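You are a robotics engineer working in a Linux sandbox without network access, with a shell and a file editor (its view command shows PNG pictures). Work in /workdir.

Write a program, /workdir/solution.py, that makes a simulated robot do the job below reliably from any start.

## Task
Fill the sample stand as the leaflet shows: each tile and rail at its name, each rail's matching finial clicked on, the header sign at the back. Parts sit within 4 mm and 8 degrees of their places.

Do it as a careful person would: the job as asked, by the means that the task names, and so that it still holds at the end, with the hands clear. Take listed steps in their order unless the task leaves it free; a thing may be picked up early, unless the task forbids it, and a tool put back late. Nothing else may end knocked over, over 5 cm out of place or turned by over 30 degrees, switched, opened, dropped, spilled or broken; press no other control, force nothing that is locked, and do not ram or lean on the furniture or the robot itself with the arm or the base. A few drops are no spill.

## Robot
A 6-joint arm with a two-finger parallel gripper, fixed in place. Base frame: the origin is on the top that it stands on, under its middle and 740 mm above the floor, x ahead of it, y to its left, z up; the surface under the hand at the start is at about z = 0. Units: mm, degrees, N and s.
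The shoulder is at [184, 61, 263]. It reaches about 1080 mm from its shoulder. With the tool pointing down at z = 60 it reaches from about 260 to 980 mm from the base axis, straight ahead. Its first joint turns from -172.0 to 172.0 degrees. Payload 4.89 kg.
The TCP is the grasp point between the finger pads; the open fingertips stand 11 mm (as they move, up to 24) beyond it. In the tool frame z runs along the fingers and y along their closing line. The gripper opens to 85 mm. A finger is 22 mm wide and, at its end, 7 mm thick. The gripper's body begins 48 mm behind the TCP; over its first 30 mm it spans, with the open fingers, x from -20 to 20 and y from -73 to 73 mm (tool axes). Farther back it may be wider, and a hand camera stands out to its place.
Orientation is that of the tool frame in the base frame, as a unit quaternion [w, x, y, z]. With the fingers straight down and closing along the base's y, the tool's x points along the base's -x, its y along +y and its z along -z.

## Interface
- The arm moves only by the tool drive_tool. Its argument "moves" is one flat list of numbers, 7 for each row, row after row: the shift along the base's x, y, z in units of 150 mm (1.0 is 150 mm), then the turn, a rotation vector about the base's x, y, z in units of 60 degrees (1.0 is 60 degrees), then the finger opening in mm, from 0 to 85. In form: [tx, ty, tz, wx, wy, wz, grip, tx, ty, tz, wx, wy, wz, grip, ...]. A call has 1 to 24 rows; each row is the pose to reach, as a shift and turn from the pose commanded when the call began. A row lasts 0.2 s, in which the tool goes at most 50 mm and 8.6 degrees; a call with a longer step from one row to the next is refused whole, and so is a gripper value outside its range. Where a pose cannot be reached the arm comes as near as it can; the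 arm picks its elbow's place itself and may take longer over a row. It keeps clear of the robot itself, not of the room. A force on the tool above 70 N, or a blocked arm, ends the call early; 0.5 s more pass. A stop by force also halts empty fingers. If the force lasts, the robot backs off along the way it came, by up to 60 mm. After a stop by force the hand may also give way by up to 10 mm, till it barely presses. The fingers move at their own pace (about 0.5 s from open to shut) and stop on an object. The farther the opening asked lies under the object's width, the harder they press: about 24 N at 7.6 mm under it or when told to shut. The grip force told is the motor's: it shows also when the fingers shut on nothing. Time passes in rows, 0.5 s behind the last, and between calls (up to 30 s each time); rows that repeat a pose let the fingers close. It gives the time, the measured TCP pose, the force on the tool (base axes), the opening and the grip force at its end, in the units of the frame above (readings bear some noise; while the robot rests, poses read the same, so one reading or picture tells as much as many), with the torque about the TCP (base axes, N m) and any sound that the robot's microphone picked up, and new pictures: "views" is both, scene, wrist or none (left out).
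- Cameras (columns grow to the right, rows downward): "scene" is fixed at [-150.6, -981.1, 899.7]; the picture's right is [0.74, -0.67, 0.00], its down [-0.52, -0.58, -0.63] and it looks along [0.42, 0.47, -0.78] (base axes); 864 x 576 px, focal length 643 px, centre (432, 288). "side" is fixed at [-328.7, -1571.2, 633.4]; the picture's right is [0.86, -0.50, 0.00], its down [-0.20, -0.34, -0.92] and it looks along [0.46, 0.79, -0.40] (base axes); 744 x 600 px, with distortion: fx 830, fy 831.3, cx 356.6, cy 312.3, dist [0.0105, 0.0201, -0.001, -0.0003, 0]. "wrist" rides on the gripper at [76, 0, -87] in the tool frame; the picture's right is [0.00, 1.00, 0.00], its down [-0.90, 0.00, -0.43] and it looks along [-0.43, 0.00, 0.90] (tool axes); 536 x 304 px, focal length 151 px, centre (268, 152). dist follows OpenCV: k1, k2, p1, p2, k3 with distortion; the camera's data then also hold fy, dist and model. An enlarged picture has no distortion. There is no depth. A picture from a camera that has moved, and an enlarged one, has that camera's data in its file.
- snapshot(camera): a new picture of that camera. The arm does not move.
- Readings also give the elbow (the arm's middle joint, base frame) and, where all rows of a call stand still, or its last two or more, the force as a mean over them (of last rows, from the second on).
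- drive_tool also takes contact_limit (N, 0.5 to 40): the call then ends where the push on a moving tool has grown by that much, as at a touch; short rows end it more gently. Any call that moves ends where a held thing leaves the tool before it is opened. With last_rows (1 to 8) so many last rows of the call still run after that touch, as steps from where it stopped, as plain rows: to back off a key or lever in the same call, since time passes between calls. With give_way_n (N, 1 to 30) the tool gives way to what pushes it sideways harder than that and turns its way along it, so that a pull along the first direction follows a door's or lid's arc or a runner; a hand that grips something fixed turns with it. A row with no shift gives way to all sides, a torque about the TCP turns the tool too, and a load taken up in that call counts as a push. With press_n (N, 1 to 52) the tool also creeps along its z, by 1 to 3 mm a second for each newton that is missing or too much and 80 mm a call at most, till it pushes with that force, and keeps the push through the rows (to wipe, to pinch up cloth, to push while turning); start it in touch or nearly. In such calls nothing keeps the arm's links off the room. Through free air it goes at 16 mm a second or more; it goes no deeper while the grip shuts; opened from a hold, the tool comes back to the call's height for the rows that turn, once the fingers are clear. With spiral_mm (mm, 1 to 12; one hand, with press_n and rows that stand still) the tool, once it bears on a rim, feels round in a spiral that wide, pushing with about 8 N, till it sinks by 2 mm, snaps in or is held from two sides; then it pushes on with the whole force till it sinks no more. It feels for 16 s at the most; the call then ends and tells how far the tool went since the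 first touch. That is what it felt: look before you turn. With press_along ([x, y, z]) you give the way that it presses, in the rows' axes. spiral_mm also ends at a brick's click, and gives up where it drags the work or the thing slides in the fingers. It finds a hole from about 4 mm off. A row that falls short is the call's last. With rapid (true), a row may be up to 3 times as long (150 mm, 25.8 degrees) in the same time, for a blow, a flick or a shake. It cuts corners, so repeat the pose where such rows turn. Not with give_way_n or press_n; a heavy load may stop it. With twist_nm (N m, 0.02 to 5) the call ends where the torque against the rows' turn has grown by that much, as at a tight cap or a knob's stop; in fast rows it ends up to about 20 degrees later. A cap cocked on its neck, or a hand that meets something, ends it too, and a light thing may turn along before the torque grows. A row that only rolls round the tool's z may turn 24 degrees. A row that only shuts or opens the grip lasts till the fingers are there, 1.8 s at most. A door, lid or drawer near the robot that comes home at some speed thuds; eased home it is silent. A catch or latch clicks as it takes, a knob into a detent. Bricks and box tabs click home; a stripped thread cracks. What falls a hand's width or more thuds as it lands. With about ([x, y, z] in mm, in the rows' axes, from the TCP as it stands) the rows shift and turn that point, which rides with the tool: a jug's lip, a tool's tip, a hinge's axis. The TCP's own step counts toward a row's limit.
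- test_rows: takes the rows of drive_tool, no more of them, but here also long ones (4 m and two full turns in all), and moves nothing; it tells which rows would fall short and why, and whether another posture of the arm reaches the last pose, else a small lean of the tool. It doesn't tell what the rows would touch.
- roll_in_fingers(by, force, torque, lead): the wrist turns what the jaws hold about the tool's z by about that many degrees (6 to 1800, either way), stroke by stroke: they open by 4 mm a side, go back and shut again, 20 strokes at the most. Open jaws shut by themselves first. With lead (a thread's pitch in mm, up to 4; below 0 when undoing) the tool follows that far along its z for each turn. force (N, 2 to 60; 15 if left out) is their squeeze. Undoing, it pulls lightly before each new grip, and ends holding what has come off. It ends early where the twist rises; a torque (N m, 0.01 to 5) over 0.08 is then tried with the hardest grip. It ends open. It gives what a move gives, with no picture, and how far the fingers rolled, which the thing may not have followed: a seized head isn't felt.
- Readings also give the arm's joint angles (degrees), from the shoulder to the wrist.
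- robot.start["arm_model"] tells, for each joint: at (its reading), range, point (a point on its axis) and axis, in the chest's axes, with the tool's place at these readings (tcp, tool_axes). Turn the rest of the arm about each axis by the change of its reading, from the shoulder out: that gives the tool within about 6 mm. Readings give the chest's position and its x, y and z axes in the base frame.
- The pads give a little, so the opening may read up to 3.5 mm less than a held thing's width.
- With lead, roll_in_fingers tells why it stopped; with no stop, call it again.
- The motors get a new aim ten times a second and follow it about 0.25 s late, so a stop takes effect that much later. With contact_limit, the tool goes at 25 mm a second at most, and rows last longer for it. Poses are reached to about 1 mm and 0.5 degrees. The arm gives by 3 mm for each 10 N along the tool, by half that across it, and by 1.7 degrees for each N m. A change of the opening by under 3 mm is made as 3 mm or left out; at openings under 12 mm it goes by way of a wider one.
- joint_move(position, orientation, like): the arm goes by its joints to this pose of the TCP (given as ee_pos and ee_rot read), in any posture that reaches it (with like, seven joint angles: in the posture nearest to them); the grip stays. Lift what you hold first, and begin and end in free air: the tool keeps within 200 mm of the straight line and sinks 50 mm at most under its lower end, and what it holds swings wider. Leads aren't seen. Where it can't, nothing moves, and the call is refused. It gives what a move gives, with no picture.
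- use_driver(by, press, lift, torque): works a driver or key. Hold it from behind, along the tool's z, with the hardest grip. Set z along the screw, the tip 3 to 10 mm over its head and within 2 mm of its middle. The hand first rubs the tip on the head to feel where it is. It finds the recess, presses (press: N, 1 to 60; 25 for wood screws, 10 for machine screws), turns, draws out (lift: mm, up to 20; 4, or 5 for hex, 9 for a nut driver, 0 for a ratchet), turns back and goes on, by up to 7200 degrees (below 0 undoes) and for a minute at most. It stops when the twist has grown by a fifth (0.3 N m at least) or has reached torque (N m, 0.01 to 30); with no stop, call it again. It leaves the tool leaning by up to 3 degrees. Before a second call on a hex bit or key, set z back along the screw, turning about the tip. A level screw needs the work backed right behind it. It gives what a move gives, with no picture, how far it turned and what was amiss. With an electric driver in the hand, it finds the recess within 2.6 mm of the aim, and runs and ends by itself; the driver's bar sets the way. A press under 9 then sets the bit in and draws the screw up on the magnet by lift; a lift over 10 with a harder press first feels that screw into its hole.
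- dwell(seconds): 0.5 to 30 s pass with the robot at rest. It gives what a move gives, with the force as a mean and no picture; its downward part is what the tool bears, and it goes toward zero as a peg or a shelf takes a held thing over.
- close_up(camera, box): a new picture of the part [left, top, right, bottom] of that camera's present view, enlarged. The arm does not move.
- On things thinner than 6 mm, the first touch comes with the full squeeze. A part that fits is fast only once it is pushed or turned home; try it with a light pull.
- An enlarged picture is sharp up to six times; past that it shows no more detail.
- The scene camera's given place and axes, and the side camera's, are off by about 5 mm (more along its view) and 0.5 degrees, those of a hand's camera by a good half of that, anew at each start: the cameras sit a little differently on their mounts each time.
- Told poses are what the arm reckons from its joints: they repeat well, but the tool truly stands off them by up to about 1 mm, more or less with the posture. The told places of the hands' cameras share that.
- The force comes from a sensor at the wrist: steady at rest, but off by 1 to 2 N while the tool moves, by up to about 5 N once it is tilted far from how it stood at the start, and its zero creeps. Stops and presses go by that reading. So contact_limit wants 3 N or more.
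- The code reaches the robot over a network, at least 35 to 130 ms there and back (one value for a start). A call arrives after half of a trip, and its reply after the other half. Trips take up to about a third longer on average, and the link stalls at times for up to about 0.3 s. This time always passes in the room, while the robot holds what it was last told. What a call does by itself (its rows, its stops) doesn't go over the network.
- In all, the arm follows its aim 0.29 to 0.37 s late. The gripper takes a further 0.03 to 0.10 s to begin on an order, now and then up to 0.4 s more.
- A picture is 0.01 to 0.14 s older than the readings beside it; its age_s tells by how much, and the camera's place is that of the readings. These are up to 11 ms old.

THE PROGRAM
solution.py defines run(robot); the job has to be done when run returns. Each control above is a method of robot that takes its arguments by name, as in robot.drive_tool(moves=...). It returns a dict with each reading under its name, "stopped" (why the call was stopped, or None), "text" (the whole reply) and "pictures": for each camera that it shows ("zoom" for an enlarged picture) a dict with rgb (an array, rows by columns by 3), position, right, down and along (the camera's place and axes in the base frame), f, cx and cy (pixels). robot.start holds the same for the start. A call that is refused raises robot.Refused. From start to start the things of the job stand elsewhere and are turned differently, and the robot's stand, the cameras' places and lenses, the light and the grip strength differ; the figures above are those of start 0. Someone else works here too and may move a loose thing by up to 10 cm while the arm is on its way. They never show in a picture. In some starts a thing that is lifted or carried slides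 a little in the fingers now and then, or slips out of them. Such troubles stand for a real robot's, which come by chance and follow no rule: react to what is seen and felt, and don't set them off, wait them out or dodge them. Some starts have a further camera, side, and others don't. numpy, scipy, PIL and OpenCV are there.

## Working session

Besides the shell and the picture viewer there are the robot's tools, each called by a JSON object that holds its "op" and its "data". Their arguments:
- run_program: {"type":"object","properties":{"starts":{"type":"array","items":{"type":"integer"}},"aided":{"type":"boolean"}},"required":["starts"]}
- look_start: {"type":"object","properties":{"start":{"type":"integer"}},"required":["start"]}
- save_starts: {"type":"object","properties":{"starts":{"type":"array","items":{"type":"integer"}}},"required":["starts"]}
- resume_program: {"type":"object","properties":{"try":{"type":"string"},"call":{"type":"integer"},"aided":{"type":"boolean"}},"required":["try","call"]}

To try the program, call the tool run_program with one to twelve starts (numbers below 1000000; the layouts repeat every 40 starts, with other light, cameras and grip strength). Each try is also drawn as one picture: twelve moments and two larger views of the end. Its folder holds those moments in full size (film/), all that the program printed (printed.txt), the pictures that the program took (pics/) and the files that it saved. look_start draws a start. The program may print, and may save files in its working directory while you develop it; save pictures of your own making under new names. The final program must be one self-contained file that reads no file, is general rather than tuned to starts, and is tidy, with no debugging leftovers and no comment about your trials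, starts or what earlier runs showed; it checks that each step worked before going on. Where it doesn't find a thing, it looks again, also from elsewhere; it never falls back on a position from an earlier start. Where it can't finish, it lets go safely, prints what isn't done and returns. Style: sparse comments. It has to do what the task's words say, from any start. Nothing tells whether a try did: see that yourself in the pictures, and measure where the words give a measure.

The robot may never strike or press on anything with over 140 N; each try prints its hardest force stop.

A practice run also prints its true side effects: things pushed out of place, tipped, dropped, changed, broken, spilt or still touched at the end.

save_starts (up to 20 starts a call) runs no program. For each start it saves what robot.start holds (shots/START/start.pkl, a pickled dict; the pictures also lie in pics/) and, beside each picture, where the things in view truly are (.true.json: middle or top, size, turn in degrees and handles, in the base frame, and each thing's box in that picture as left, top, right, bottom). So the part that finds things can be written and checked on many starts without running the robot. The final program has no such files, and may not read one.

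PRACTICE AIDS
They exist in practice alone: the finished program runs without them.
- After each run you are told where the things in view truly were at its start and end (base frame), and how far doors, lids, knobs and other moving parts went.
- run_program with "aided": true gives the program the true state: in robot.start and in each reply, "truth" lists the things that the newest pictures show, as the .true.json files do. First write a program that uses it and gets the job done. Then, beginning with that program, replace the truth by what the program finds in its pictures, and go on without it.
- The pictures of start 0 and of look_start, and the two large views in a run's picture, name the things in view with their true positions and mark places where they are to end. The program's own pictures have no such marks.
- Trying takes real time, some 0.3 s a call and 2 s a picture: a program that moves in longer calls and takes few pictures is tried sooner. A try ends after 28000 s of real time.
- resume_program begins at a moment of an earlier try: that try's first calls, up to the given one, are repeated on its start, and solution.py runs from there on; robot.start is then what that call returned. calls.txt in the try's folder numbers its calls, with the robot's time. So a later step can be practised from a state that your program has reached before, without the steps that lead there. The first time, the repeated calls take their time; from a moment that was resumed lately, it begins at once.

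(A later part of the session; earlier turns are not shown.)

View /tmp/o.png

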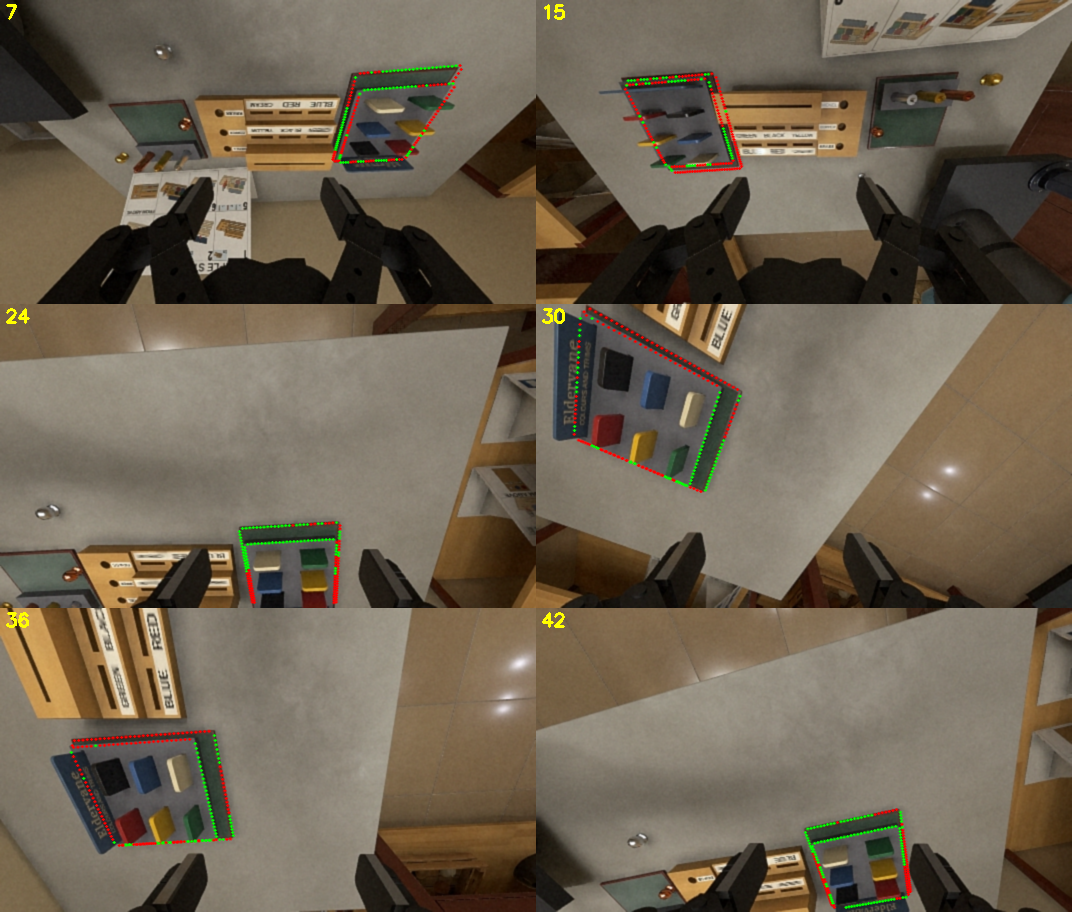

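```bash
cd /workdir; wc -l src/*; cat src/d_bench.py
```

```text
   459 src/a_geometry.py
   435 src/b_vision.py
   150 src/c_arm.py
   450 src/d_bench.py
   587 src/e_job.py
  2081 total


# ---------------------------------------------------------------- finding things

def cheapest(options, refine):
    """Goes through (cost, value) options, the cheapest first. refine(value) gives (more cost, new value) or None."""
    queue = [(cost, index, False, value) for index, (cost, value) in enumerate(options) if cost < np.inf]
    heapq.heapify(queue)
    while queue:
        cost, index, refined, value = heapq.heappop(queue)
        if refined:
            yield cost, value
        elif better := refine(value):
            heapq.heappush(queue, (cost + better[0], index, True, better[1]))


def square(centre, half):
    return centre + grid([-half, half], [-half, half], [0])


def ring(centre, radius, heading, count):
    turns = sorted(wrap(np.arange(count) * 360 / count), key=abs)
    return [apply(flat(*centre[:2], heading + turn), (radius, 0, 0)) for turn in turns]


def stock(name, shape, board, berths):
    parts = [Thing(name, shape, frame(berth), board) for berth in berths]
    for part, berth in zip(parts, berths):
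        part.berth = board, berth
    return parts


def told_apart(parts, palette, white):
    """The parts, named after their colours and in the palette's order. One that was not seen gets the colour left."""
    wanted = tones(list(palette.values())) + white
    costs = np.array([np.zeros(len(parts)) if part.tone is None else norm(wanted - part.tone) ** 2 for part in parts])
    parts = [parts[index] for index in linear_sum_assignment(costs.T)[1]]
    for part, name, tone in zip(parts, palette, wanted):
        part.name, part.tone = f'{name} {part.name}', tone if part.tone is None else part.tone
    return parts


class Bench:
    """What stands where, how to find it, and how to get about between it."""

    def __init__(self, robot):
        self.arm = Arm(robot)
        self.things, self.parts = [Thing('robot', ROBOT, np.eye(4))], []
        self.stand = Thing('stand', STAND)
        self.tile_board, self.rail_board = Thing('tile board', TILE_BOARD), Thing('rail board', RAIL_BOARD)
        self.floor = 250  # how high the things may be that have not been found
        self.white, self.earlier = np.zeros(3), []
        self.height_doubt, self.scene_doubt = 5, 10  # mm, of the hand camera and the scene camera

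    @property
    def ahead(self):
        """The heading of someone who faces the stand."""
        return yaw_of(self.stand.pose) + 90

    def swept(self, poses, opening, loaded):
        points, load = hand_skin(round(opening)), self.arm.load
        if load and loaded:
            points = np.vstack([points, apply(load.local, load.shape.hull)])
        return np.vstack([apply(pose, points) for pose in poses])

    def room(self, poses, opening, without=None):
        """The clearance of the wrist, the hand and its load at these poses."""
        others = [thing for thing in self.things if thing not in (without, self.arm.load)]
        wrists = np.vstack([wrist_of(pose) for pose in poses])
        return min(gaps(self.swept(poses, opening, without is None), others).min(),
                   gaps(wrists, [thing for thing in others if thing.shape is not ROBOT], 90).min() - 62)

    def way_up(self, pose, height, opening):
        """A clear path from the pose up to the height, if need be after a step back or aside; None if there is none."""
        out, least = unit((pose[:3, 3] - SHOULDER) * [1, 1, 0]), min(self.room([pose], opening), 8) - 2
        for step in (0 * UP, -50 * pose[:3, 2], 50 * out, 35 * (UP - out), 80 * (UP - out)):
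            path = [pose, frame(step) @ pose, at_least(frame(step) @ pose, height)]
            if (min(map(leeway, path[1:])) > min(leeway(pose) - 1, 0) and self.room(path[2:], opening) > 18
                    and self.room(subdivide(path, 20, 12), opening) > least):
                return path
        return None

    def way_to(self, goal, opening, then=()):
        """The lowest clear path to the goal that the arm can follow, and go on from; None if there is none."""
        arm, narrow = self.arm, min(opening, self.arm.opening)
        if self.room([goal], opening) < 1 or not arm.reaches(goal, *then):
            return None
        for height in (0, *range(110, 270, 18), 300, 350) if arm.load else (0, 110, 140, 170, 200, 240, 290, 350):
            if (up := self.way_up(arm.aim, height, narrow)) and (down := self.way_up(goal, height, narrow)):
                for bow in (0, 60, -60) if arm.load else (0,):
                    across = route(up[-1], down[-1], bow)
                    poses, path = across[:1] + subdivide(across, 25, 12), up[1:2] + across + down[1::-1]
                    poses += [raised(pose, -8) for pose in poses if arm.load]  # a load may slide in the fingers
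                    if (self.swept(poses, narrow, True)[:, 2].min() > self.floor and self.room(poses, narrow) > 18
                            and not arm.shortfalls(path)):
                        return path
        return None

    def follow(self, path, opening=None):
        """Move along the path. Empty fingers narrow to the opening at its start, or widen at its end."""
        arm = self.arm
        opening = arm.grip if opening is None or arm.load else opening
        arm.grip = min(arm.grip, opening)
        if not arm.move(path, step=28 if arm.load else 42):
            raise Trouble(f'the arm stopped on its way: {arm.stopped}')
        if opening > arm.grip:
            arm.set_grip(opening)

    def unwind(self):
        """Where the arm has got too cramped to leave, straighten and raise the hand in small, clear steps."""
        arm = self.arm
        for _ in range(30):
            start, tip = arm.aim, frame(arm.aim[:3, 3])
            if start[2, 3] > 190 or strain(start) < 25:
                return
            up = self.way_up(start, 200, arm.opening) or [at_least(start, 200)]
            if not arm.shortfalls(up + route(up[-1], hand((450, 0, 300), 0))):
                return
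            least = min(self.room([start], arm.opening), 4) - 1
            steps = [tip @ frame(shift, -turn * unit(lean_of(start))) @ inv(tip) @ start
                     for shift in grid([-10, 0, 10], [-10, 0, 10], [0, 10]) for turn in (0, 6)]
            steps.sort(key=lambda pose: 3 * norm(lean_of(pose)) - min(leeway(pose), 80) - pose[2, 3])
            clear = (pose for pose in steps if self.room([pose], arm.opening) > least and not arm.shortfalls([pose]))
            arm.move([next(clear, start)], touch=6)
        raise RuntimeError('the arm cannot get free')

    def overlook(self, point, distance, heading, slope=15, unlike=()):
        """Bring the hand camera to look down on the point, about along the heading and slope degrees off plumb.

        It keeps away from where the views in unlike were taken.
        """
        self.unwind()
        options = []
        for turn, lean, tilt, further in itertools.product(
                range(-180, 180, 20), range(-45, 46, 15), (0, 15, 30), (0, 60, 130)):
            pose = hand((0, 0, 0), heading + turn, lean)
            sight = (pose @ frame(turn=(0, -tilt, 0)))[:3, 2]
            pose[:3, 3] = point - (distance + further) * sight - (pose @ self.arm.lens)[:3, 3]
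            cost = abs(turn) / 2 + further / 3 + 1.2 * abs(tilt - 15) + 1.5 * abs(lean + tilt - slope)
            cost += sum(5 * max(0, 35 - angle(sight, point - view.eye)) for view in unlike)
            if pose[2, 3] > self.floor + 20:
                options.append((strain(pose) + cost, pose))

        def hidden(pose):
            eye = (pose @ self.arm.lens)[:3, 3]
            points = square(point + 45 * unit(eye - point), 11)
            masks = [shaded(apply(inv(thing.pose), points), apply(inv(thing.pose), eye), thing.shape.solids)
                     for thing in self.things if thing is not self.arm.load]
            return 200 * np.any(masks, 0).mean(), pose

        opening = self.arm.opening if self.arm.load else 85
        for _, goal in itertools.islice(cheapest(options, hidden), 80):
            if path := self.way_to(goal, opening):
                return self.follow(path, opening)
        raise Trouble('no clear way leads there')

    def confirm(self, block, views, centre, radius):
        """Whether the views show the block near the centre; if so it joins the things, with the parts in it."""
        load = [part for part in self.parts if part.holder is block]
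        others = [thing for thing in self.things if thing not in load + [block]]
        taken = [thing for thing in others if isinstance(thing.shape, Block) and thing.shape is not LEAFLET]

        def trials(pose, view, hiding):
            for turn in (0, 180) if block.shape in (TILE_BOARD, RAIL_BOARD) else (0,):
                block.pose = pose @ flat(0, 0, turn)
                fit(block, [view], [8, 8, self.height_doubt, .3, .3, 3], hiding, jumps=2)
                fit(block, [view], [2, 2, 1, .3, .3, 1], hiding)
                shown = coverage(block, view, hiding)
                merit = shown + sum(support(part, [view], hiding) for part in load) / 10
                yield merit, shown, view.mount.name, block.pose

        guesses = itertools.product(spot(block.shape, views, centre, radius, 4, taken), views)
        ranked = [max(trials(pose, view, taken + load), key=first) for pose, view in guesses]
        for _, _, camera, block.pose in sorted(ranked, key=first, reverse=True)[:4]:
            view = self.arm.look(block.corners, camera, 35)
            _, shown, _, pose = max(trials(block.pose, view, others + load), key=first)
            if shown > .62:
                block.pose = flat(*pose[:2, 3], yaw_of(pose))
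                self.things = others + [block] + load
                return True
        return False

    def locate(self, blocks, places, radius):
        """Search for the blocks from above each place in turn. Gives those that were not found."""
        for centre, heading in places:
            with contextlib.suppress(Trouble):
                self.overlook(centre, 430, heading)
            views = [self.arm.look(square(centre, radius + 150), camera) for camera in self.arm.cameras]
            blocks = [block for block in blocks if not self.confirm(block, views, centre, radius)]
            if not blocks:
                break
        return blocks

    def relocate(self, block):
        pose = block.pose
        if self.locate([block], [(pose[:3, 3], self.ahead + turn) for turn in (0, 180, 90, 270)], 180):
            block.pose = pose
            raise Trouble(f'the {block.name} is not to be found')

    def match(self, block, view):
        """Fit the block's pose to the view, from further off if need be; False if the view does not show it."""
        centre, height = block.pose[:3, 3], self.height_doubt
        trials = [(fit(block, [view], [4, 4, height, .15, .15, 1.5], self.things, jumps=2) + .05, block.pose)]
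        if trials[0][0] < .9:
            trials.append((fit(block, [view], [12, 12, height / 2, .1, .1, 2], self.things, jumps=3), block.pose))
        if block is self.stand and max(map(first, trials)) < .8:
            for block.pose in spot(STAND, [view], centre, 48, 2):
                trials.append((fit(block, [view], [6, 6, height, .15, .15, 2], self.things, jumps=3) - .1, block.pose))
        shown, block.pose = max(trials, key=first)
        return shown > .62

    def review(self, block, turn=0, slope=15):
        """A close picture of the stand or a board, to which its pose is fitted. If it has moved, it is searched for."""
        for again in (0, 180, 45):
            self.overlook(apply(block.pose, (0, 0, 40)), 280, yaw_of(block.pose) + 90 + turn + again, slope)
            view = self.arm.look(np.vstack([block.corners, block.corners + 60 * UP]))
            if self.match(block, view):
                return view
            self.relocate(block)
        raise Trouble(f'the {block.name} is not to be seen well')

    def find_stand(self):
        views = list(self.arm.first_views.values())
        guesses = [(pose[:3, 3], yaw_of(pose) + 90) for pose in spot(STAND, views, SHOULDER, 1000, 3, self.things)]
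        sweep = [(apply(flat(*SHOULDER[:2], turn), (550, 0, 0)), turn) for turn in (0, -40, 40, -80, 80)]
        if self.locate([self.stand], guesses, 120) and self.locate([self.stand], sweep, 350):
            raise Trouble('the stand is not to be found')
        self.things.append(Thing('wall', WALL, flat(*self.stand.middle[:2], 90 * round(yaw_of(self.stand.pose) / 90))))
        self.reconcile(self.review(self.stand), [])
        self.height_doubt = 2.5
        self.scene_view(self.stand, self.stand.corners)

    def reconcile(self, view, notes):
        """Note where the view shows the stand, and shift the camera's mount until all notes agree with the table."""
        place = apply(view.told @ inv(view.pose), self.stand.pose[:3, 3])
        notes.append(np.c_[np.eye(3, 2), -view.told[:3, :3], place])
        rows = np.vstack(notes + [.1 * np.eye(3, 6, 2)])
        x, y, *shift = np.linalg.lstsq(rows[:, :5], rows[:, 5], rcond=None)[0]
        view.mount.pose, self.stand.pose = frame(shift), flat(x, y, yaw_of(self.stand.pose))

    def scene_view(self, block, points):
        """The scene camera's view of the points, calibrated on the block, in a list; empty if that is not clear."""
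        sure, pose, trials = self.scene_doubt < 2, block.pose, []
        view = self.arm.look(points if sure else np.vstack([points, block.corners]), 'scene', 30 if sure else 60)
        spread = self.scene_doubt * np.array([1, 1, 1, .06, .06, .06])
        for block.pose in [pose] + ([] if sure else spot(block.shape, [view], pose[:3, 3], 48, 1)):
            shown = fit(block, [view], spread, self.things, jumps=1 if sure else 3)
            trials.append((shown - .6 if sure else coverage(block, view, self.things) - .8, block.pose))
        (surplus, seen), block.pose = max(trials, key=first), pose
        if surplus <= 0:
            return []
        view.mount.pose, self.scene_doubt = inv(view.told) @ pose @ inv(seen) @ view.pose, 1
        return [view]

    def calibrate(self):
        """Look at the stand from all sides, and fit both cameras' mounts to it."""
        stand, views, notes = self.stand, [], []
        for turn, distance in ((0, 300), (90, 240), (-90, 240), (180, 300)):
            self.overlook(apply(stand.pose, (0, 0, 45)), distance, self.ahead + turn)
            views.append(self.arm.look(stand.corners, margin=15))
            if not self.match(stand, views[-1]):
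                return False
            self.reconcile(views[-1], notes)
        fit(stand, views, [3, 3, .7, .12, .12, 1], self.things, mount_spread=[3, 3, 3, .35, .35, .35], jumps=2)
        if min(support(stand, [view], self.things) for view in views) < .72:
            return False
        self.remember(views)
        self.height_doubt, self.scene_doubt = .6, 4
        self.scene_view(stand, stand.corners)
        paper = apply(stand.pose, STAND.patches[(STAND.patches[:, 3:] == PAPER).all(1), :3])
        seen = np.vstack([tones(view.sample(view.project(paper)))[view.sees(paper)] for view in views])
        self.white = np.median(seen[seen[:, 0] >= np.median(seen[:, 0])], 0) - tones(PAPER)
        return True

    def take_stock(self, board):
        """Measure the places and the colours of the parts in the board's berths."""
        parts = [part for part in self.parts if part.holder is board]
        for turn in (0, 30, 180, -45):
            views = [self.review(board, turn, 30)]
            self.remember(views)
            for part in parts:
                part.local = frame(part.berth[1])
                if fit(part, views, [.7, .7, .3, .7, .7, .3], self.things) > .45 and part.tone is None:
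                    part.tone = colour(part, views, self.things)
            if all(part.tone is not None for part in parts):
                return
            self.relocate(board)
        if sum(part.tone is None for part in parts) > 1:
            raise Trouble(f'the {board.name} does not hold its parts')

    def remember(self, views):
        things = [Thing(thing.name, thing.shape, thing.pose) for thing in self.things]
        self.earlier += [(view, things) for view in views]

    def survey(self):
        """Find the stand, the boards and the leaflet, and list the parts in the order of the leaflet's steps."""
        boards = [self.tile_board, self.rail_board]
        sign, tiles, rails = (stock(*kind) for kind in (
            ('sign', SIGN, self.tile_board, [SIGN_BERTH]), ('tile', TILE, self.tile_board, TILE_BERTHS),
            ('rail', RAIL, self.rail_board, RAIL_BERTHS)))
        self.parts = sign + tiles + rails
        self.find_stand()
        centre = self.stand.pose[:3, 3]
        places = [(centre, self.ahead + turn) for turn in (0, 180)]
        places += [(place, self.ahead + 180) for place in ring(centre, 250, self.ahead - 90, 4)]
        for block in self.locate(boards + [Thing('leaflet', LEAFLET)], places, 520):
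            if block in boards:
                raise Trouble(f'the {block.name} is not to be found')
        self.floor = 105
        for _ in range(4):
            if self.calibrate():
                break
            self.relocate(self.stand)
        else:
            raise Trouble('the cameras do not agree on the stand')
        for board in boards:
            self.take_stock(board)
        sign, tiles, rails = (told_apart(parts, palette, self.white) for parts, palette in (
            (sign, {'header': SLATE}), (tiles, ENAMELS), (rails, METALS)))
        self.parts = sign + tiles + rails
        for part, seat in zip(self.parts, [SIGN_SEAT] + TILE_SEATS + RAIL_SEATS):
            part.seat = self.stand, seat
        for rail, (metal, rgb) in zip(rails, METALS.items()):
            finial = Thing(f'{metal} finial', FINIAL)
            finial.tone, finial.seat = tones(rgb) + self.white, (rail, FINIAL_SEAT)
            self.parts.append(finial)
        self.floor = 45

    def identify(self, trial, views):
        """Which loose part of the trial's shape, if any, comes nearest to the colour that the views show there."""
        tone = colour(trial, views, [thing for thing in self.things if norm(thing.middle - trial.middle) > 15])
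        loose = [part for part in self.parts if part.shape is trial.shape and part.holder is None]
        return min(loose, key=lambda part: off_colour(tone, part.tone), default=None)

    def go_round(self, points, distance):
        """Pictures of the points from three sides."""
        views = []
        for turn in (0, 120, -120):
            self.overlook(points.mean(0), distance, self.ahead + turn, 30, views)
            views.append(self.arm.look(points))
        return views

    def close_views(self, part):
        size = max(part.shape.width, part.shape.height)
        return self.go_round(part.middle + grid(*[[-.3 * size - 12, .3 * size + 12]] * 3), 145 + .7 * size)

    def afloat(self, shape, pose, others):
        return gaps(apply(pose, shape.hull), others).min()

    def scan(self, part, centre, half):
        """Look round the centre, and give poses at which the part may lie, the likeliest first.

        Loose finials that are seen on the way join the things.
        """
        shape, holders = part.shape, [thing for thing in self.things if thing.shape in HOLDERS]
        top = relief(centre[None], holders, 13)[0] + shape.height * UP
        views = self.go_round(np.vstack([square(centre, .7 * half + shape.width / 3), square(top, 30)]), 200 + half)
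        loose = [other for other in self.things if other.shape is FINIAL and other.holder is None]
        found, placed = [], []
        for merit, pose in ball_guesses(views, centre, half, [thing for thing in self.things if thing not in loose]):
            likely = self.identify(Thing('trial', FINIAL, pose), views)
            if likely is part and merit > .7:
                found.append(pose)
            elif merit > 1 and likely and likely not in placed:
                self.place(likely, pose)
                placed.append(likely)
        if shape is not FINIAL:
            sockets = [holder.pose @ frame(place) for other in self.parts if other.shape is shape
                       for holder, place in (other.seat, other.berth)]
            search = Search(part, views, self.things, self.earlier)
            guesses = search.guesses(centre - [half, half, 0], centre + [half, half, 150], 24000, sockets)
            found = [pose for merit, pose in guesses if merit > .35 and self.afloat(shape, pose, self.things) < 12]
        return found

    def examine(self, part):
        """Look closely at a loose part from three sides, fit its pose, and tell how clearly it is there."""
        shape, middle, others = part.shape, part.middle, [thing for thing in self.things if thing is not part]
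        views = self.close_views(part)
        search = Search(part, views, others, self.earlier)

        def choose(poses, spread, least):
            ranked = []
            for part.pose in poses:
                fit(part, views, spread, others, jumps=2)
                shown, afloat = hits(part, views, others), self.afloat(shape, part.pose, others)
                unlikely = min(max(afloat - 1.5, least - afloat, 0), 6)
                ranked.append((shown.sum() - .8 * (~shown).sum() - 8 * unlikely, part.pose))
            part.pose = max(ranked, key=first)[1]

        poses = [part.pose] + [pose for _, pose in search.guesses(middle - 20, middle + 20, 9600)[:5]]
        if shape is not FINIAL:
            poses += [pose @ frame(shape.middle, (0, 180, 0)) @ frame(-shape.middle) for pose in poses]
        choose(poses, [1.5, 1.5, 1.5, 2, 2, 2], -np.inf)
        if shape is FINIAL:
            choose([part.pose] + search.attitudes(part.middle)[:8], [.7, .7, .7, 4, 4, 0], -1.5)
        shown = support(part, views, others)
        plausible = shown > .48 and self.afloat(shape, part.pose, others) < 8 and self.identify(part, views) is part
        return plausible * (shown + search.merit(part.pose))

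    def place(self, part, pose, holder=None):
        part.holder, part.local = holder, pose
        self.things = [thing for thing in self.things if thing is not part] + [part]
        self.floor = 45 if all(other in self.things or other.shape is FINIAL for other in self.parts) else 160

    def lose(self, part):
        if part in self.things:
            part.attach(None)
            self.things.remove(part)
        self.floor = 160

    def sightings(self, part, centre):
        """Examine each pose at which the part may lie, from the centre outward; no pose comes after each wide look."""
        if part in self.things:
            with contextlib.suppress(Trouble):
                yield self.examine(part), part.pose
        places = [(centre, half) for half in ((240, 310) if part.local is None else (110, 240))]
        for place in ring(centre, 330, self.ahead + 180, 6) + [centre]:
            out = (place - SHOULDER) * [1, 1, 0]
            places += [(place + unit(out) * max(260 - norm(out), 0), 240)] * bool(norm(out) < 1000)
        tried = []
        for place, half in places:
            with contextlib.suppress(Trouble):
                self.lose(part)
                most = len(tried) + 3
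                for pose in self.scan(part, place, half):
                    middle = apply(pose, part.shape.middle)
                    if len(tried) < most and all(norm(middle - other) > 20 for other in tried):
                        tried.append(middle)
                        self.place(part, pose)
                        yield self.examine(part), part.pose
            if half > 200:
                yield 0, None

    def find(self, part):
        """Search for a loose part; a faint sighting counts only where a wide look shows no better one."""
        centre = (self.rail_board if part.local is None else part).middle if part.last_seen is None else part.last_seen
        clear, faint = (1.4, 1.1) if part.shape is FINIAL else (1.2, .85)
        best = (faint, None)
        for merit, pose in self.sightings(part, centre * [1, 1, 0]):
            if merit > clear:
                part.last_seen = part.middle
                return True
            if pose is None and best[1] is not None:
                self.place(part, best[1])
                return True
            if pose is not None and all(norm(part.middle - place) > 20 for place in part.missed):
                best = max(best, (merit, pose), key=first)
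        self.lose(part)
        part.local = frame(centre)
        return False
```

```bash
cd /workdir; cat dev/hooks.py; cat dev/tr.sh; cat dev/lib.py; dev/tr.sh 40:148 0 80
```

```text
# ======== development hooks
import pickle, time, traceback, sys
np.set_printoptions(precision=2, suppress=True, linewidth=170)
LOG, T0 = [], time.time()
STATE = {}
def _desc(p): return f'{p[:3,3]} yaw {yaw_of(p):.1f} up {np.degrees(np.arcsin(np.clip(p[:2,2],-1,1)))} {p[2,2]:.2f}'
def say(*a): print(f"[{STATE.get('clock',0):.0f}]", *a)
def _shape(s): return [k for k, x in globals().items() if x is s][0]
def _truth(name):
    words = name.split()
    for t in STATE.get('truth') or []:
        if all(w in t['name'] for w in words): return f"TRUE {t['centre']} yaw {t['yaw']} tilt {t['tilt']}"
_fit = fit
def fit(thing, views, spread, others=(), axes=None, mount_spread=None, jumps=1):
    before, mb = thing.pose, views[0].mount.pose
    s = _fit(thing, views, spread, others, axes, mount_spread, jumps)
    caller = sys._getframe(1).f_code.co_name
    if not (caller == 'examine') and not (caller == 'trials') and caller not in ('ball_guesses', 'guesses'):
        d = inv(before) @ thing.pose
        m = f' mount {views[0].mount.pose[:3,3]} {turn_of(views[0].mount.pose)}' if mount_spread is not None else ''
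        say(f' fit {caller} {thing.name} v{[v.index for v in views]} {s:.2f} d{d[:3,3]} {turn_of(d)}{m}')
        for v in views:
            LOG[v.index]['fits'].append((thing.name, _shape(thing.shape), thing.pose, v.mount.pose))
    return s
_view = Arm.view
def view(self, picture, camera):
    v = _view(self, picture, camera); v.index = len(LOG)
    job = STATE.get('job')
    LOG.append(dict(picture={k: picture[k] for k in ('f', 'cx', 'cy')}, jpg=cv2.imencode('.png', np.asarray(picture['rgb']))[1], told=v.told, mount=v.mount.pose, tool=v.tool, opening=v.opening, camera=camera, fits=[], who=sys._getframe(2).f_code.co_name,
        things=[(t.name, _shape(t.shape), t.pose) for t in job.things] if job else [], clock=STATE.get('clock'), truth=STATE.get('truth')))
    return v
Arm.view = view
_read = Arm.read
def read(self, reply):
    if time.time() - T0 > REAL and not STATE.get('late'):
        STATE['late'] = True; raise RuntimeError('real time is up')
    _read(self, reply); STATE['clock'] = reply.get('clock', 0); STATE['text'] = ' | '.join(l for l in reply.get('text','').splitlines() if l.split(':')[0] not in ('clock','ee_pos','ee_rot','force','moment','opening','finger_force','joint angles','elbow','chest position','chest axes'))[:400]; STATE['truth'] = reply.get('truth') or STATE.get('truth'); STATE['q'] = reply.get('joint angles')
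    if self.stopped: say('  stop:', self.stopped[:60], self.pose[:3, 3], 'F', self.force, 'o', self.opening)
    if reply.get('heard'): say('  HEARD', reply['heard'], 'F', self.force)
Arm.read = read
def _wrap(cls, name, show=None):
    f = getattr(cls, name)
    def g(self, *a, **k):
        r = f(self, *a, **k)
        if show: show(self, r, *a, **k)
        return r
    setattr(cls, name, g)
_wrap(Bench, 'confirm', lambda s, r, b, *a: say('located', b.name, r, _desc(b.pose)))
_wrap(Arm, 'feel', lambda s, r, d: say('FEEL', s.pose[:3, 3], s.force, STATE['text'][STATE['text'].find('the tool went'):][:70]))
_wrap(Bench, 'calibrate', lambda s, r: say('calibrated', r, _desc(s.stand.pose), 'white', s.white))
def _survey(s, r):
    say('named', [f'{p.name} {p.local[:2, 3].round()} {p.tone - s.white}' for p in s.parts[:10]])
    if PEEK:
        s.overlook(s.parts[0].middle, 200, s.ahead + 180, 45); s.arm.look(s.parts[0].corners)
_wrap(Bench, 'survey', _survey)
PEEK = False
SKEW = 0
SURVEY_ONLY = False
REAL = 1800
DROPS = []
LATE = False
ERR = None
PATIENCE = 2600
#SETTINGS
_approach = Job.approach
def approach(self, part, sockets):
    rnd = STATE.setdefault('rnd', np.random.default_rng(int(abs(self.stand.pose[0, 3]) * 1e4)))
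    if 'drops' not in STATE:
        STATE['drops'] = []
        for kind in DROPS:
            names = [p.name for p in self.parts if kind in p.name]
            STATE['drops'].append(names[rnd.integers(len(names))])
    if part.name in STATE['drops']:
        STATE['drops'].remove(part.name)
        follow = self.follow
        def cut(path, opening=None):
            self.follow = follow
            poses = subdivide([self.arm.aim] + path, 20, 6)
            follow(poses if LATE else poses[:1 + rnd.integers(len(poses))])
            say('FORCED DROP', part.name, part.middle)
            load, self.arm.load = self.arm.load, None
            self.arm.set_grip(self.arm.opening + 8); self.arm.drive([self.arm.aim] * 3)
            self.arm.load = load
            self.arm.let_go(None)
            raise Trouble('it slipped out of the fingers (forced)')
        self.follow = cut
    return _approach(self, part, sockets)
Job.approach = approach
def _scan(s, r, part, centre, half):
    LOG[-1]['earlier'] = [(v.index, [(t.name, _shape(t.shape), t.pose) for t in th]) for v, th in s.earlier]
    LOG[-1]['scan'] = (part.name, _shape(part.shape), part.tone, centre, half)
    say('scan', part.name, len(LOG) - 1, centre, half, _truth(part.name), *[f'\n     {m:.2f} {apply(p, part.shape.middle)} {p[:3,2]}' for m, p in STATE['guesses'][:5]], '\n     kept', len(r))
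_wrap(Bench, 'scan', _scan)
_wrap(Search, 'guesses', lambda s, r, *a: STATE.update(guesses=r))
_wrap(Search, 'merit', lambda s, r, *a: STATE.update(merit=round(r, 2)))
_wrap(Job, 'sink', lambda s, r, p, k: say('sunk to', round(height_over(k, p), 1)))
_wrap(Job, 'sink_by_corner', lambda s, r, p, k, a: say('sunk to', _desc(inv(k.pose) @ p.pose)))
_sbc = Job.sink_by_corner
def sink_by_corner(self, part, socket, aside):
    if not ERR or part.shape is SIGN: return _sbc(self, part, socket, aside)
    e = np.random.default_rng(len(LOG) + int(abs(self.stand.pose[0, 3]) * 100)).uniform(-1, 1, 3) * ERR
    d = frame((e[0], 0, e[1]), (0, e[2], 0)); say('ERR', e)
    part.local = part.local @ d
    _sbc(self, part, socket, aside)
    part.local = part.local @ inv(d)
Job.sink_by_corner = sink_by_corner
_wrap(Job, 'show', lambda s, r, p: say('show', p.name, s.arm.pose[:3, 3], round(s.exposure(s.arm.pose), 2), _desc(p.pose), _truth(p.name)))
_ball = ball_guesses
def ball_guesses(*a):
    STATE['guesses'] = _ball(*a); return STATE['guesses']
_wrap(Bench, 'go_round', lambda s, r, *a: STATE.update(views=r))
def _exam(s, r, p):
    for e in LOG[-3:]:
        e['fits'].append((p.name, _shape(p.shape), p.pose, e['mount']))
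    LOG[-1]['earlier'] = [(v.index, [(t.name, _shape(t.shape), t.pose) for t in th]) for v, th in s.earlier]
    LOG[-1]['scan'] = (p.name, _shape(p.shape), p.tone, p.middle, 20)
    say('examine', p.name, round(r, 2), len(LOG) - 1, 'merit', STATE.pop('merit', None), 'sup', round(support(p, STATE['views'], s.things), 2), p.middle, p.pose[:3, 2], _truth(p.name))
_wrap(Bench, 'examine', _exam)
_unwind = Bench.unwind
def unwind(self):
    before = self.arm.aim
    try: _unwind(self)
    finally:
        if self.arm.aim is not before: say('UNWOUND', before[:3, 3], lean_of(before), '->', self.arm.aim[:3, 3], lean_of(self.arm.aim))
Bench.unwind = unwind
_wrap(Job, 'sink_by_dabs', lambda s, r, p, k, a: say('dabbed to', _desc(inv(k.pose) @ p.pose)))
_wrap(Job, 'drag', lambda s, r, p: say('DRAGGED', p.name, p.middle, s.arm.pose[:3, 3]))
def _plan(s, r, p):
    if not r: return say('no plan', p.name)
    tool = p.pose @ inv(r[1][0])
    say('plan', p.name, 'to', r[0][0].holder.name if r[0] else 'table', 'width', r[1][1:], 'tcp in part', inv(r[1][0])[:3, 3], inv(r[1][0])[:3, 2], 'lean', lean_of(tool), 'roll', round(roll_of(tool)), 'room', round(s.room([tool], r[1][1], p), 1))
_wrap(Job, 'plan', _plan)
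_wrap(Job, 'fetch', lambda s, r, p, *a: say('fetched', p.name, 'o', s.arm.opening))
_wrap(Job, 'sight', lambda s, r, p, k, v: say('sight', p.name, r, 'over seat', _desc(inv(k.pose) @ p.pose), 'lean', lean_of(s.arm.aim), 'roll', round(roll_of(s.arm.aim))))
_wrap(Job, 'sits', lambda s, r, p, k, v: say('sits', p.name, k.holder.name, r, _desc(inv(k.pose) @ p.pose) if r else '', _truth(p.name)))
_wrap(Job, 'lay_down', lambda s, r, p: say('laid down', p.name, p.middle, p.pose[:3, 2]))
def _traced(name):
    f = getattr(Job, name)
    def g(self):
        try: return f(self)
        except Trouble: raise
        except Exception:
            print(traceback.format_exc()); raise
    setattr(Job, name, g)
_traced('do'); _traced('stand_clear')
_camera_pose = camera_pose
def camera_pose(picture):
    pose = _camera_pose(picture)
    if not SKEW: return pose
    return pose @ STATE['skew'][int(norm(pose[:3, 3] - STATE['scene']) < 2)]
if SURVEY_ONLY:
    def _do(self):
        self.survey(); self.surveyed = False
        t = {x['name']: x for x in self.arm.robot.close_up(camera='scene', box=[0, 0, 800, 550]).get('truth', [])}
        print('SURVEY ok; mount', self.arm.mounts['wrist'].pose[:3, 3], turn_of(self.arm.mounts['wrist'].pose), 'scene doubt', self.scene_doubt)
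        print('stand', self.stand.pose[:3, 3], round(yaw_of(self.stand.pose), 1), 'worst part', max((round(float(norm((p.middle - x['centre'])[:2])), 1) for p in self.parts[:10] for x in t.values() if all(w in x['name'] for w in p.name.split())), default=None))
    Job.do = _do
_init = Job.__init__
def init(self, robot):
    STATE['scene'] = np.array(robot.start['pictures']['scene']['position'])
    r = np.random.default_rng(int(robot.start['pictures']['wrist']['rgb'].sum()))
    STATE['skew'] = [frame(SKEW * 8 * unit(r.normal(size=3)), SKEW * .5 * unit(r.normal(size=3))), frame(SKEW * 11 * unit(r.normal(size=3)), SKEW * .8 * unit(r.normal(size=3)))]
    _init(self, robot); STATE['job'] = self
Job.__init__ = init
_run = run
def run(robot):
    import io, contextlib
    out = io.StringIO()
    with contextlib.redirect_stdout(out):
        try:
            _run(robot)
        except Exception:
            print(traceback.format_exc())
        say('END real', round(time.time() - T0), 'cpu', round(time.process_time()))
    open('trace.txt', 'w').write(out.getvalue())
    pickle.dump(LOG, open('log.pkl', 'wb'))
    print('\n'.join(l[:160] for l in out.getvalue().splitlines() if not l.startswith(('[', '     ')) or 'END' in l))
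#!/bin/bash
# dev/tr.sh RUN:START FROM TO [width]  -- trace without fits between two clock times
d=/workdir/runs/$(printf %03d ${1%:*})_start${1#*:}
awk -v a=$2 -v b=$3 '/^\[[0-9]+\]/{t=substr($1,2)+0} t>=a&&t<=b' $d/trace.txt | grep -v "^\[[0-9]*\]  fit" | grep -v "^     " | sed 's/stopped in row//; s/the force on the tool changed by as much a*/touch/; s/  */ /g' | cut -c1-${4:-170}
import sys,pickle,json,glob,time
exec(''.join(open(f).read() for f in sorted(glob.glob('/workdir/src/*.py'))))
from PIL import Image
np.set_printoptions(precision=2,suppress=True,linewidth=160)
def overlay(view,things,scale=2,others=(),label=''):
    im=cv2.resize(np.clip(view.rgb,0,255).astype(np.uint8),None,fx=scale,fy=scale,interpolation=cv2.INTER_CUBIC)
    for t in things:
        tr=Trace(t.shape,t.pose,view,[o for o in others if o is not t and o.name!=t.name])
        if not len(tr.points): continue
        for p,h in zip(tr.pixels,tr.hits()):
            cv2.circle(im,tuple(int(v) for v in np.rint(((p+.5)*scale-.5)*16)),14,(0,255,0) if h else (255,0,0),-1,cv2.LINE_AA,4)
    cv2.putText(im,str(label),(5,18),0,.6,(255,255,0),2)
    return im
def mont(ims,name='/tmp/o.png',cols=2):
    H=max(i.shape[0] for i in ims);W=max(i.shape[1] for i in ims)
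    M=np.zeros((H*((len(ims)+cols-1)//cols),W*cols,3),np.uint8)
    for k,i in enumerate(ims): M[(k//cols)*H:(k//cols)*H+i.shape[0],(k%cols)*W:(k%cols)*W+i.shape[1]]=i
    Image.fromarray(M).save(name)
def desc(p): return f'{p[:3,3]} yaw {yaw_of(p):.2f} up {np.degrees(p[:2,2])}'
def load(run):
    return pickle.load(open(folder(run)+'/log.pkl','rb'))
def folder(run):
    run=str(run)
    if ':' in run:
        a,b=run.split(':'); return f'/workdir/runs/{int(a):03d}_start{b}'
    return glob.glob(f'/workdir/runs/{int(run):03d}_*')[0]
def getview(e):
    return View(dict(e['picture'],rgb=cv2.imdecode(e['jpg'],1)),e['told'],Thing(e['camera'],None,e['mount'].copy()),e['tool'],e['opening'])
def getthings(e): return [Thing(n,globals()[s],p) for n,s,p in e['things']]
[18] located stand True [ 521.76 -306.57 0. ] yaw 176.9 up [0. 0.] 1.00
[29] located tile board True [814.75 -90.98 0. ] yaw -0.8 up [ 0. -0.] 1.00
[29] located rail board True [ 217.07 -316.65 0. ] yaw 179.5 up [0. 0.] 1.00
[29] located leaflet False [ 438.09 -403.2 0.32] yaw -179.6 up [0.01 0.03] 1.00
[52] located leaflet True [ 252.77 -467.14 0. ] yaw -179.1 up [ 0. -0.] 1.00
```

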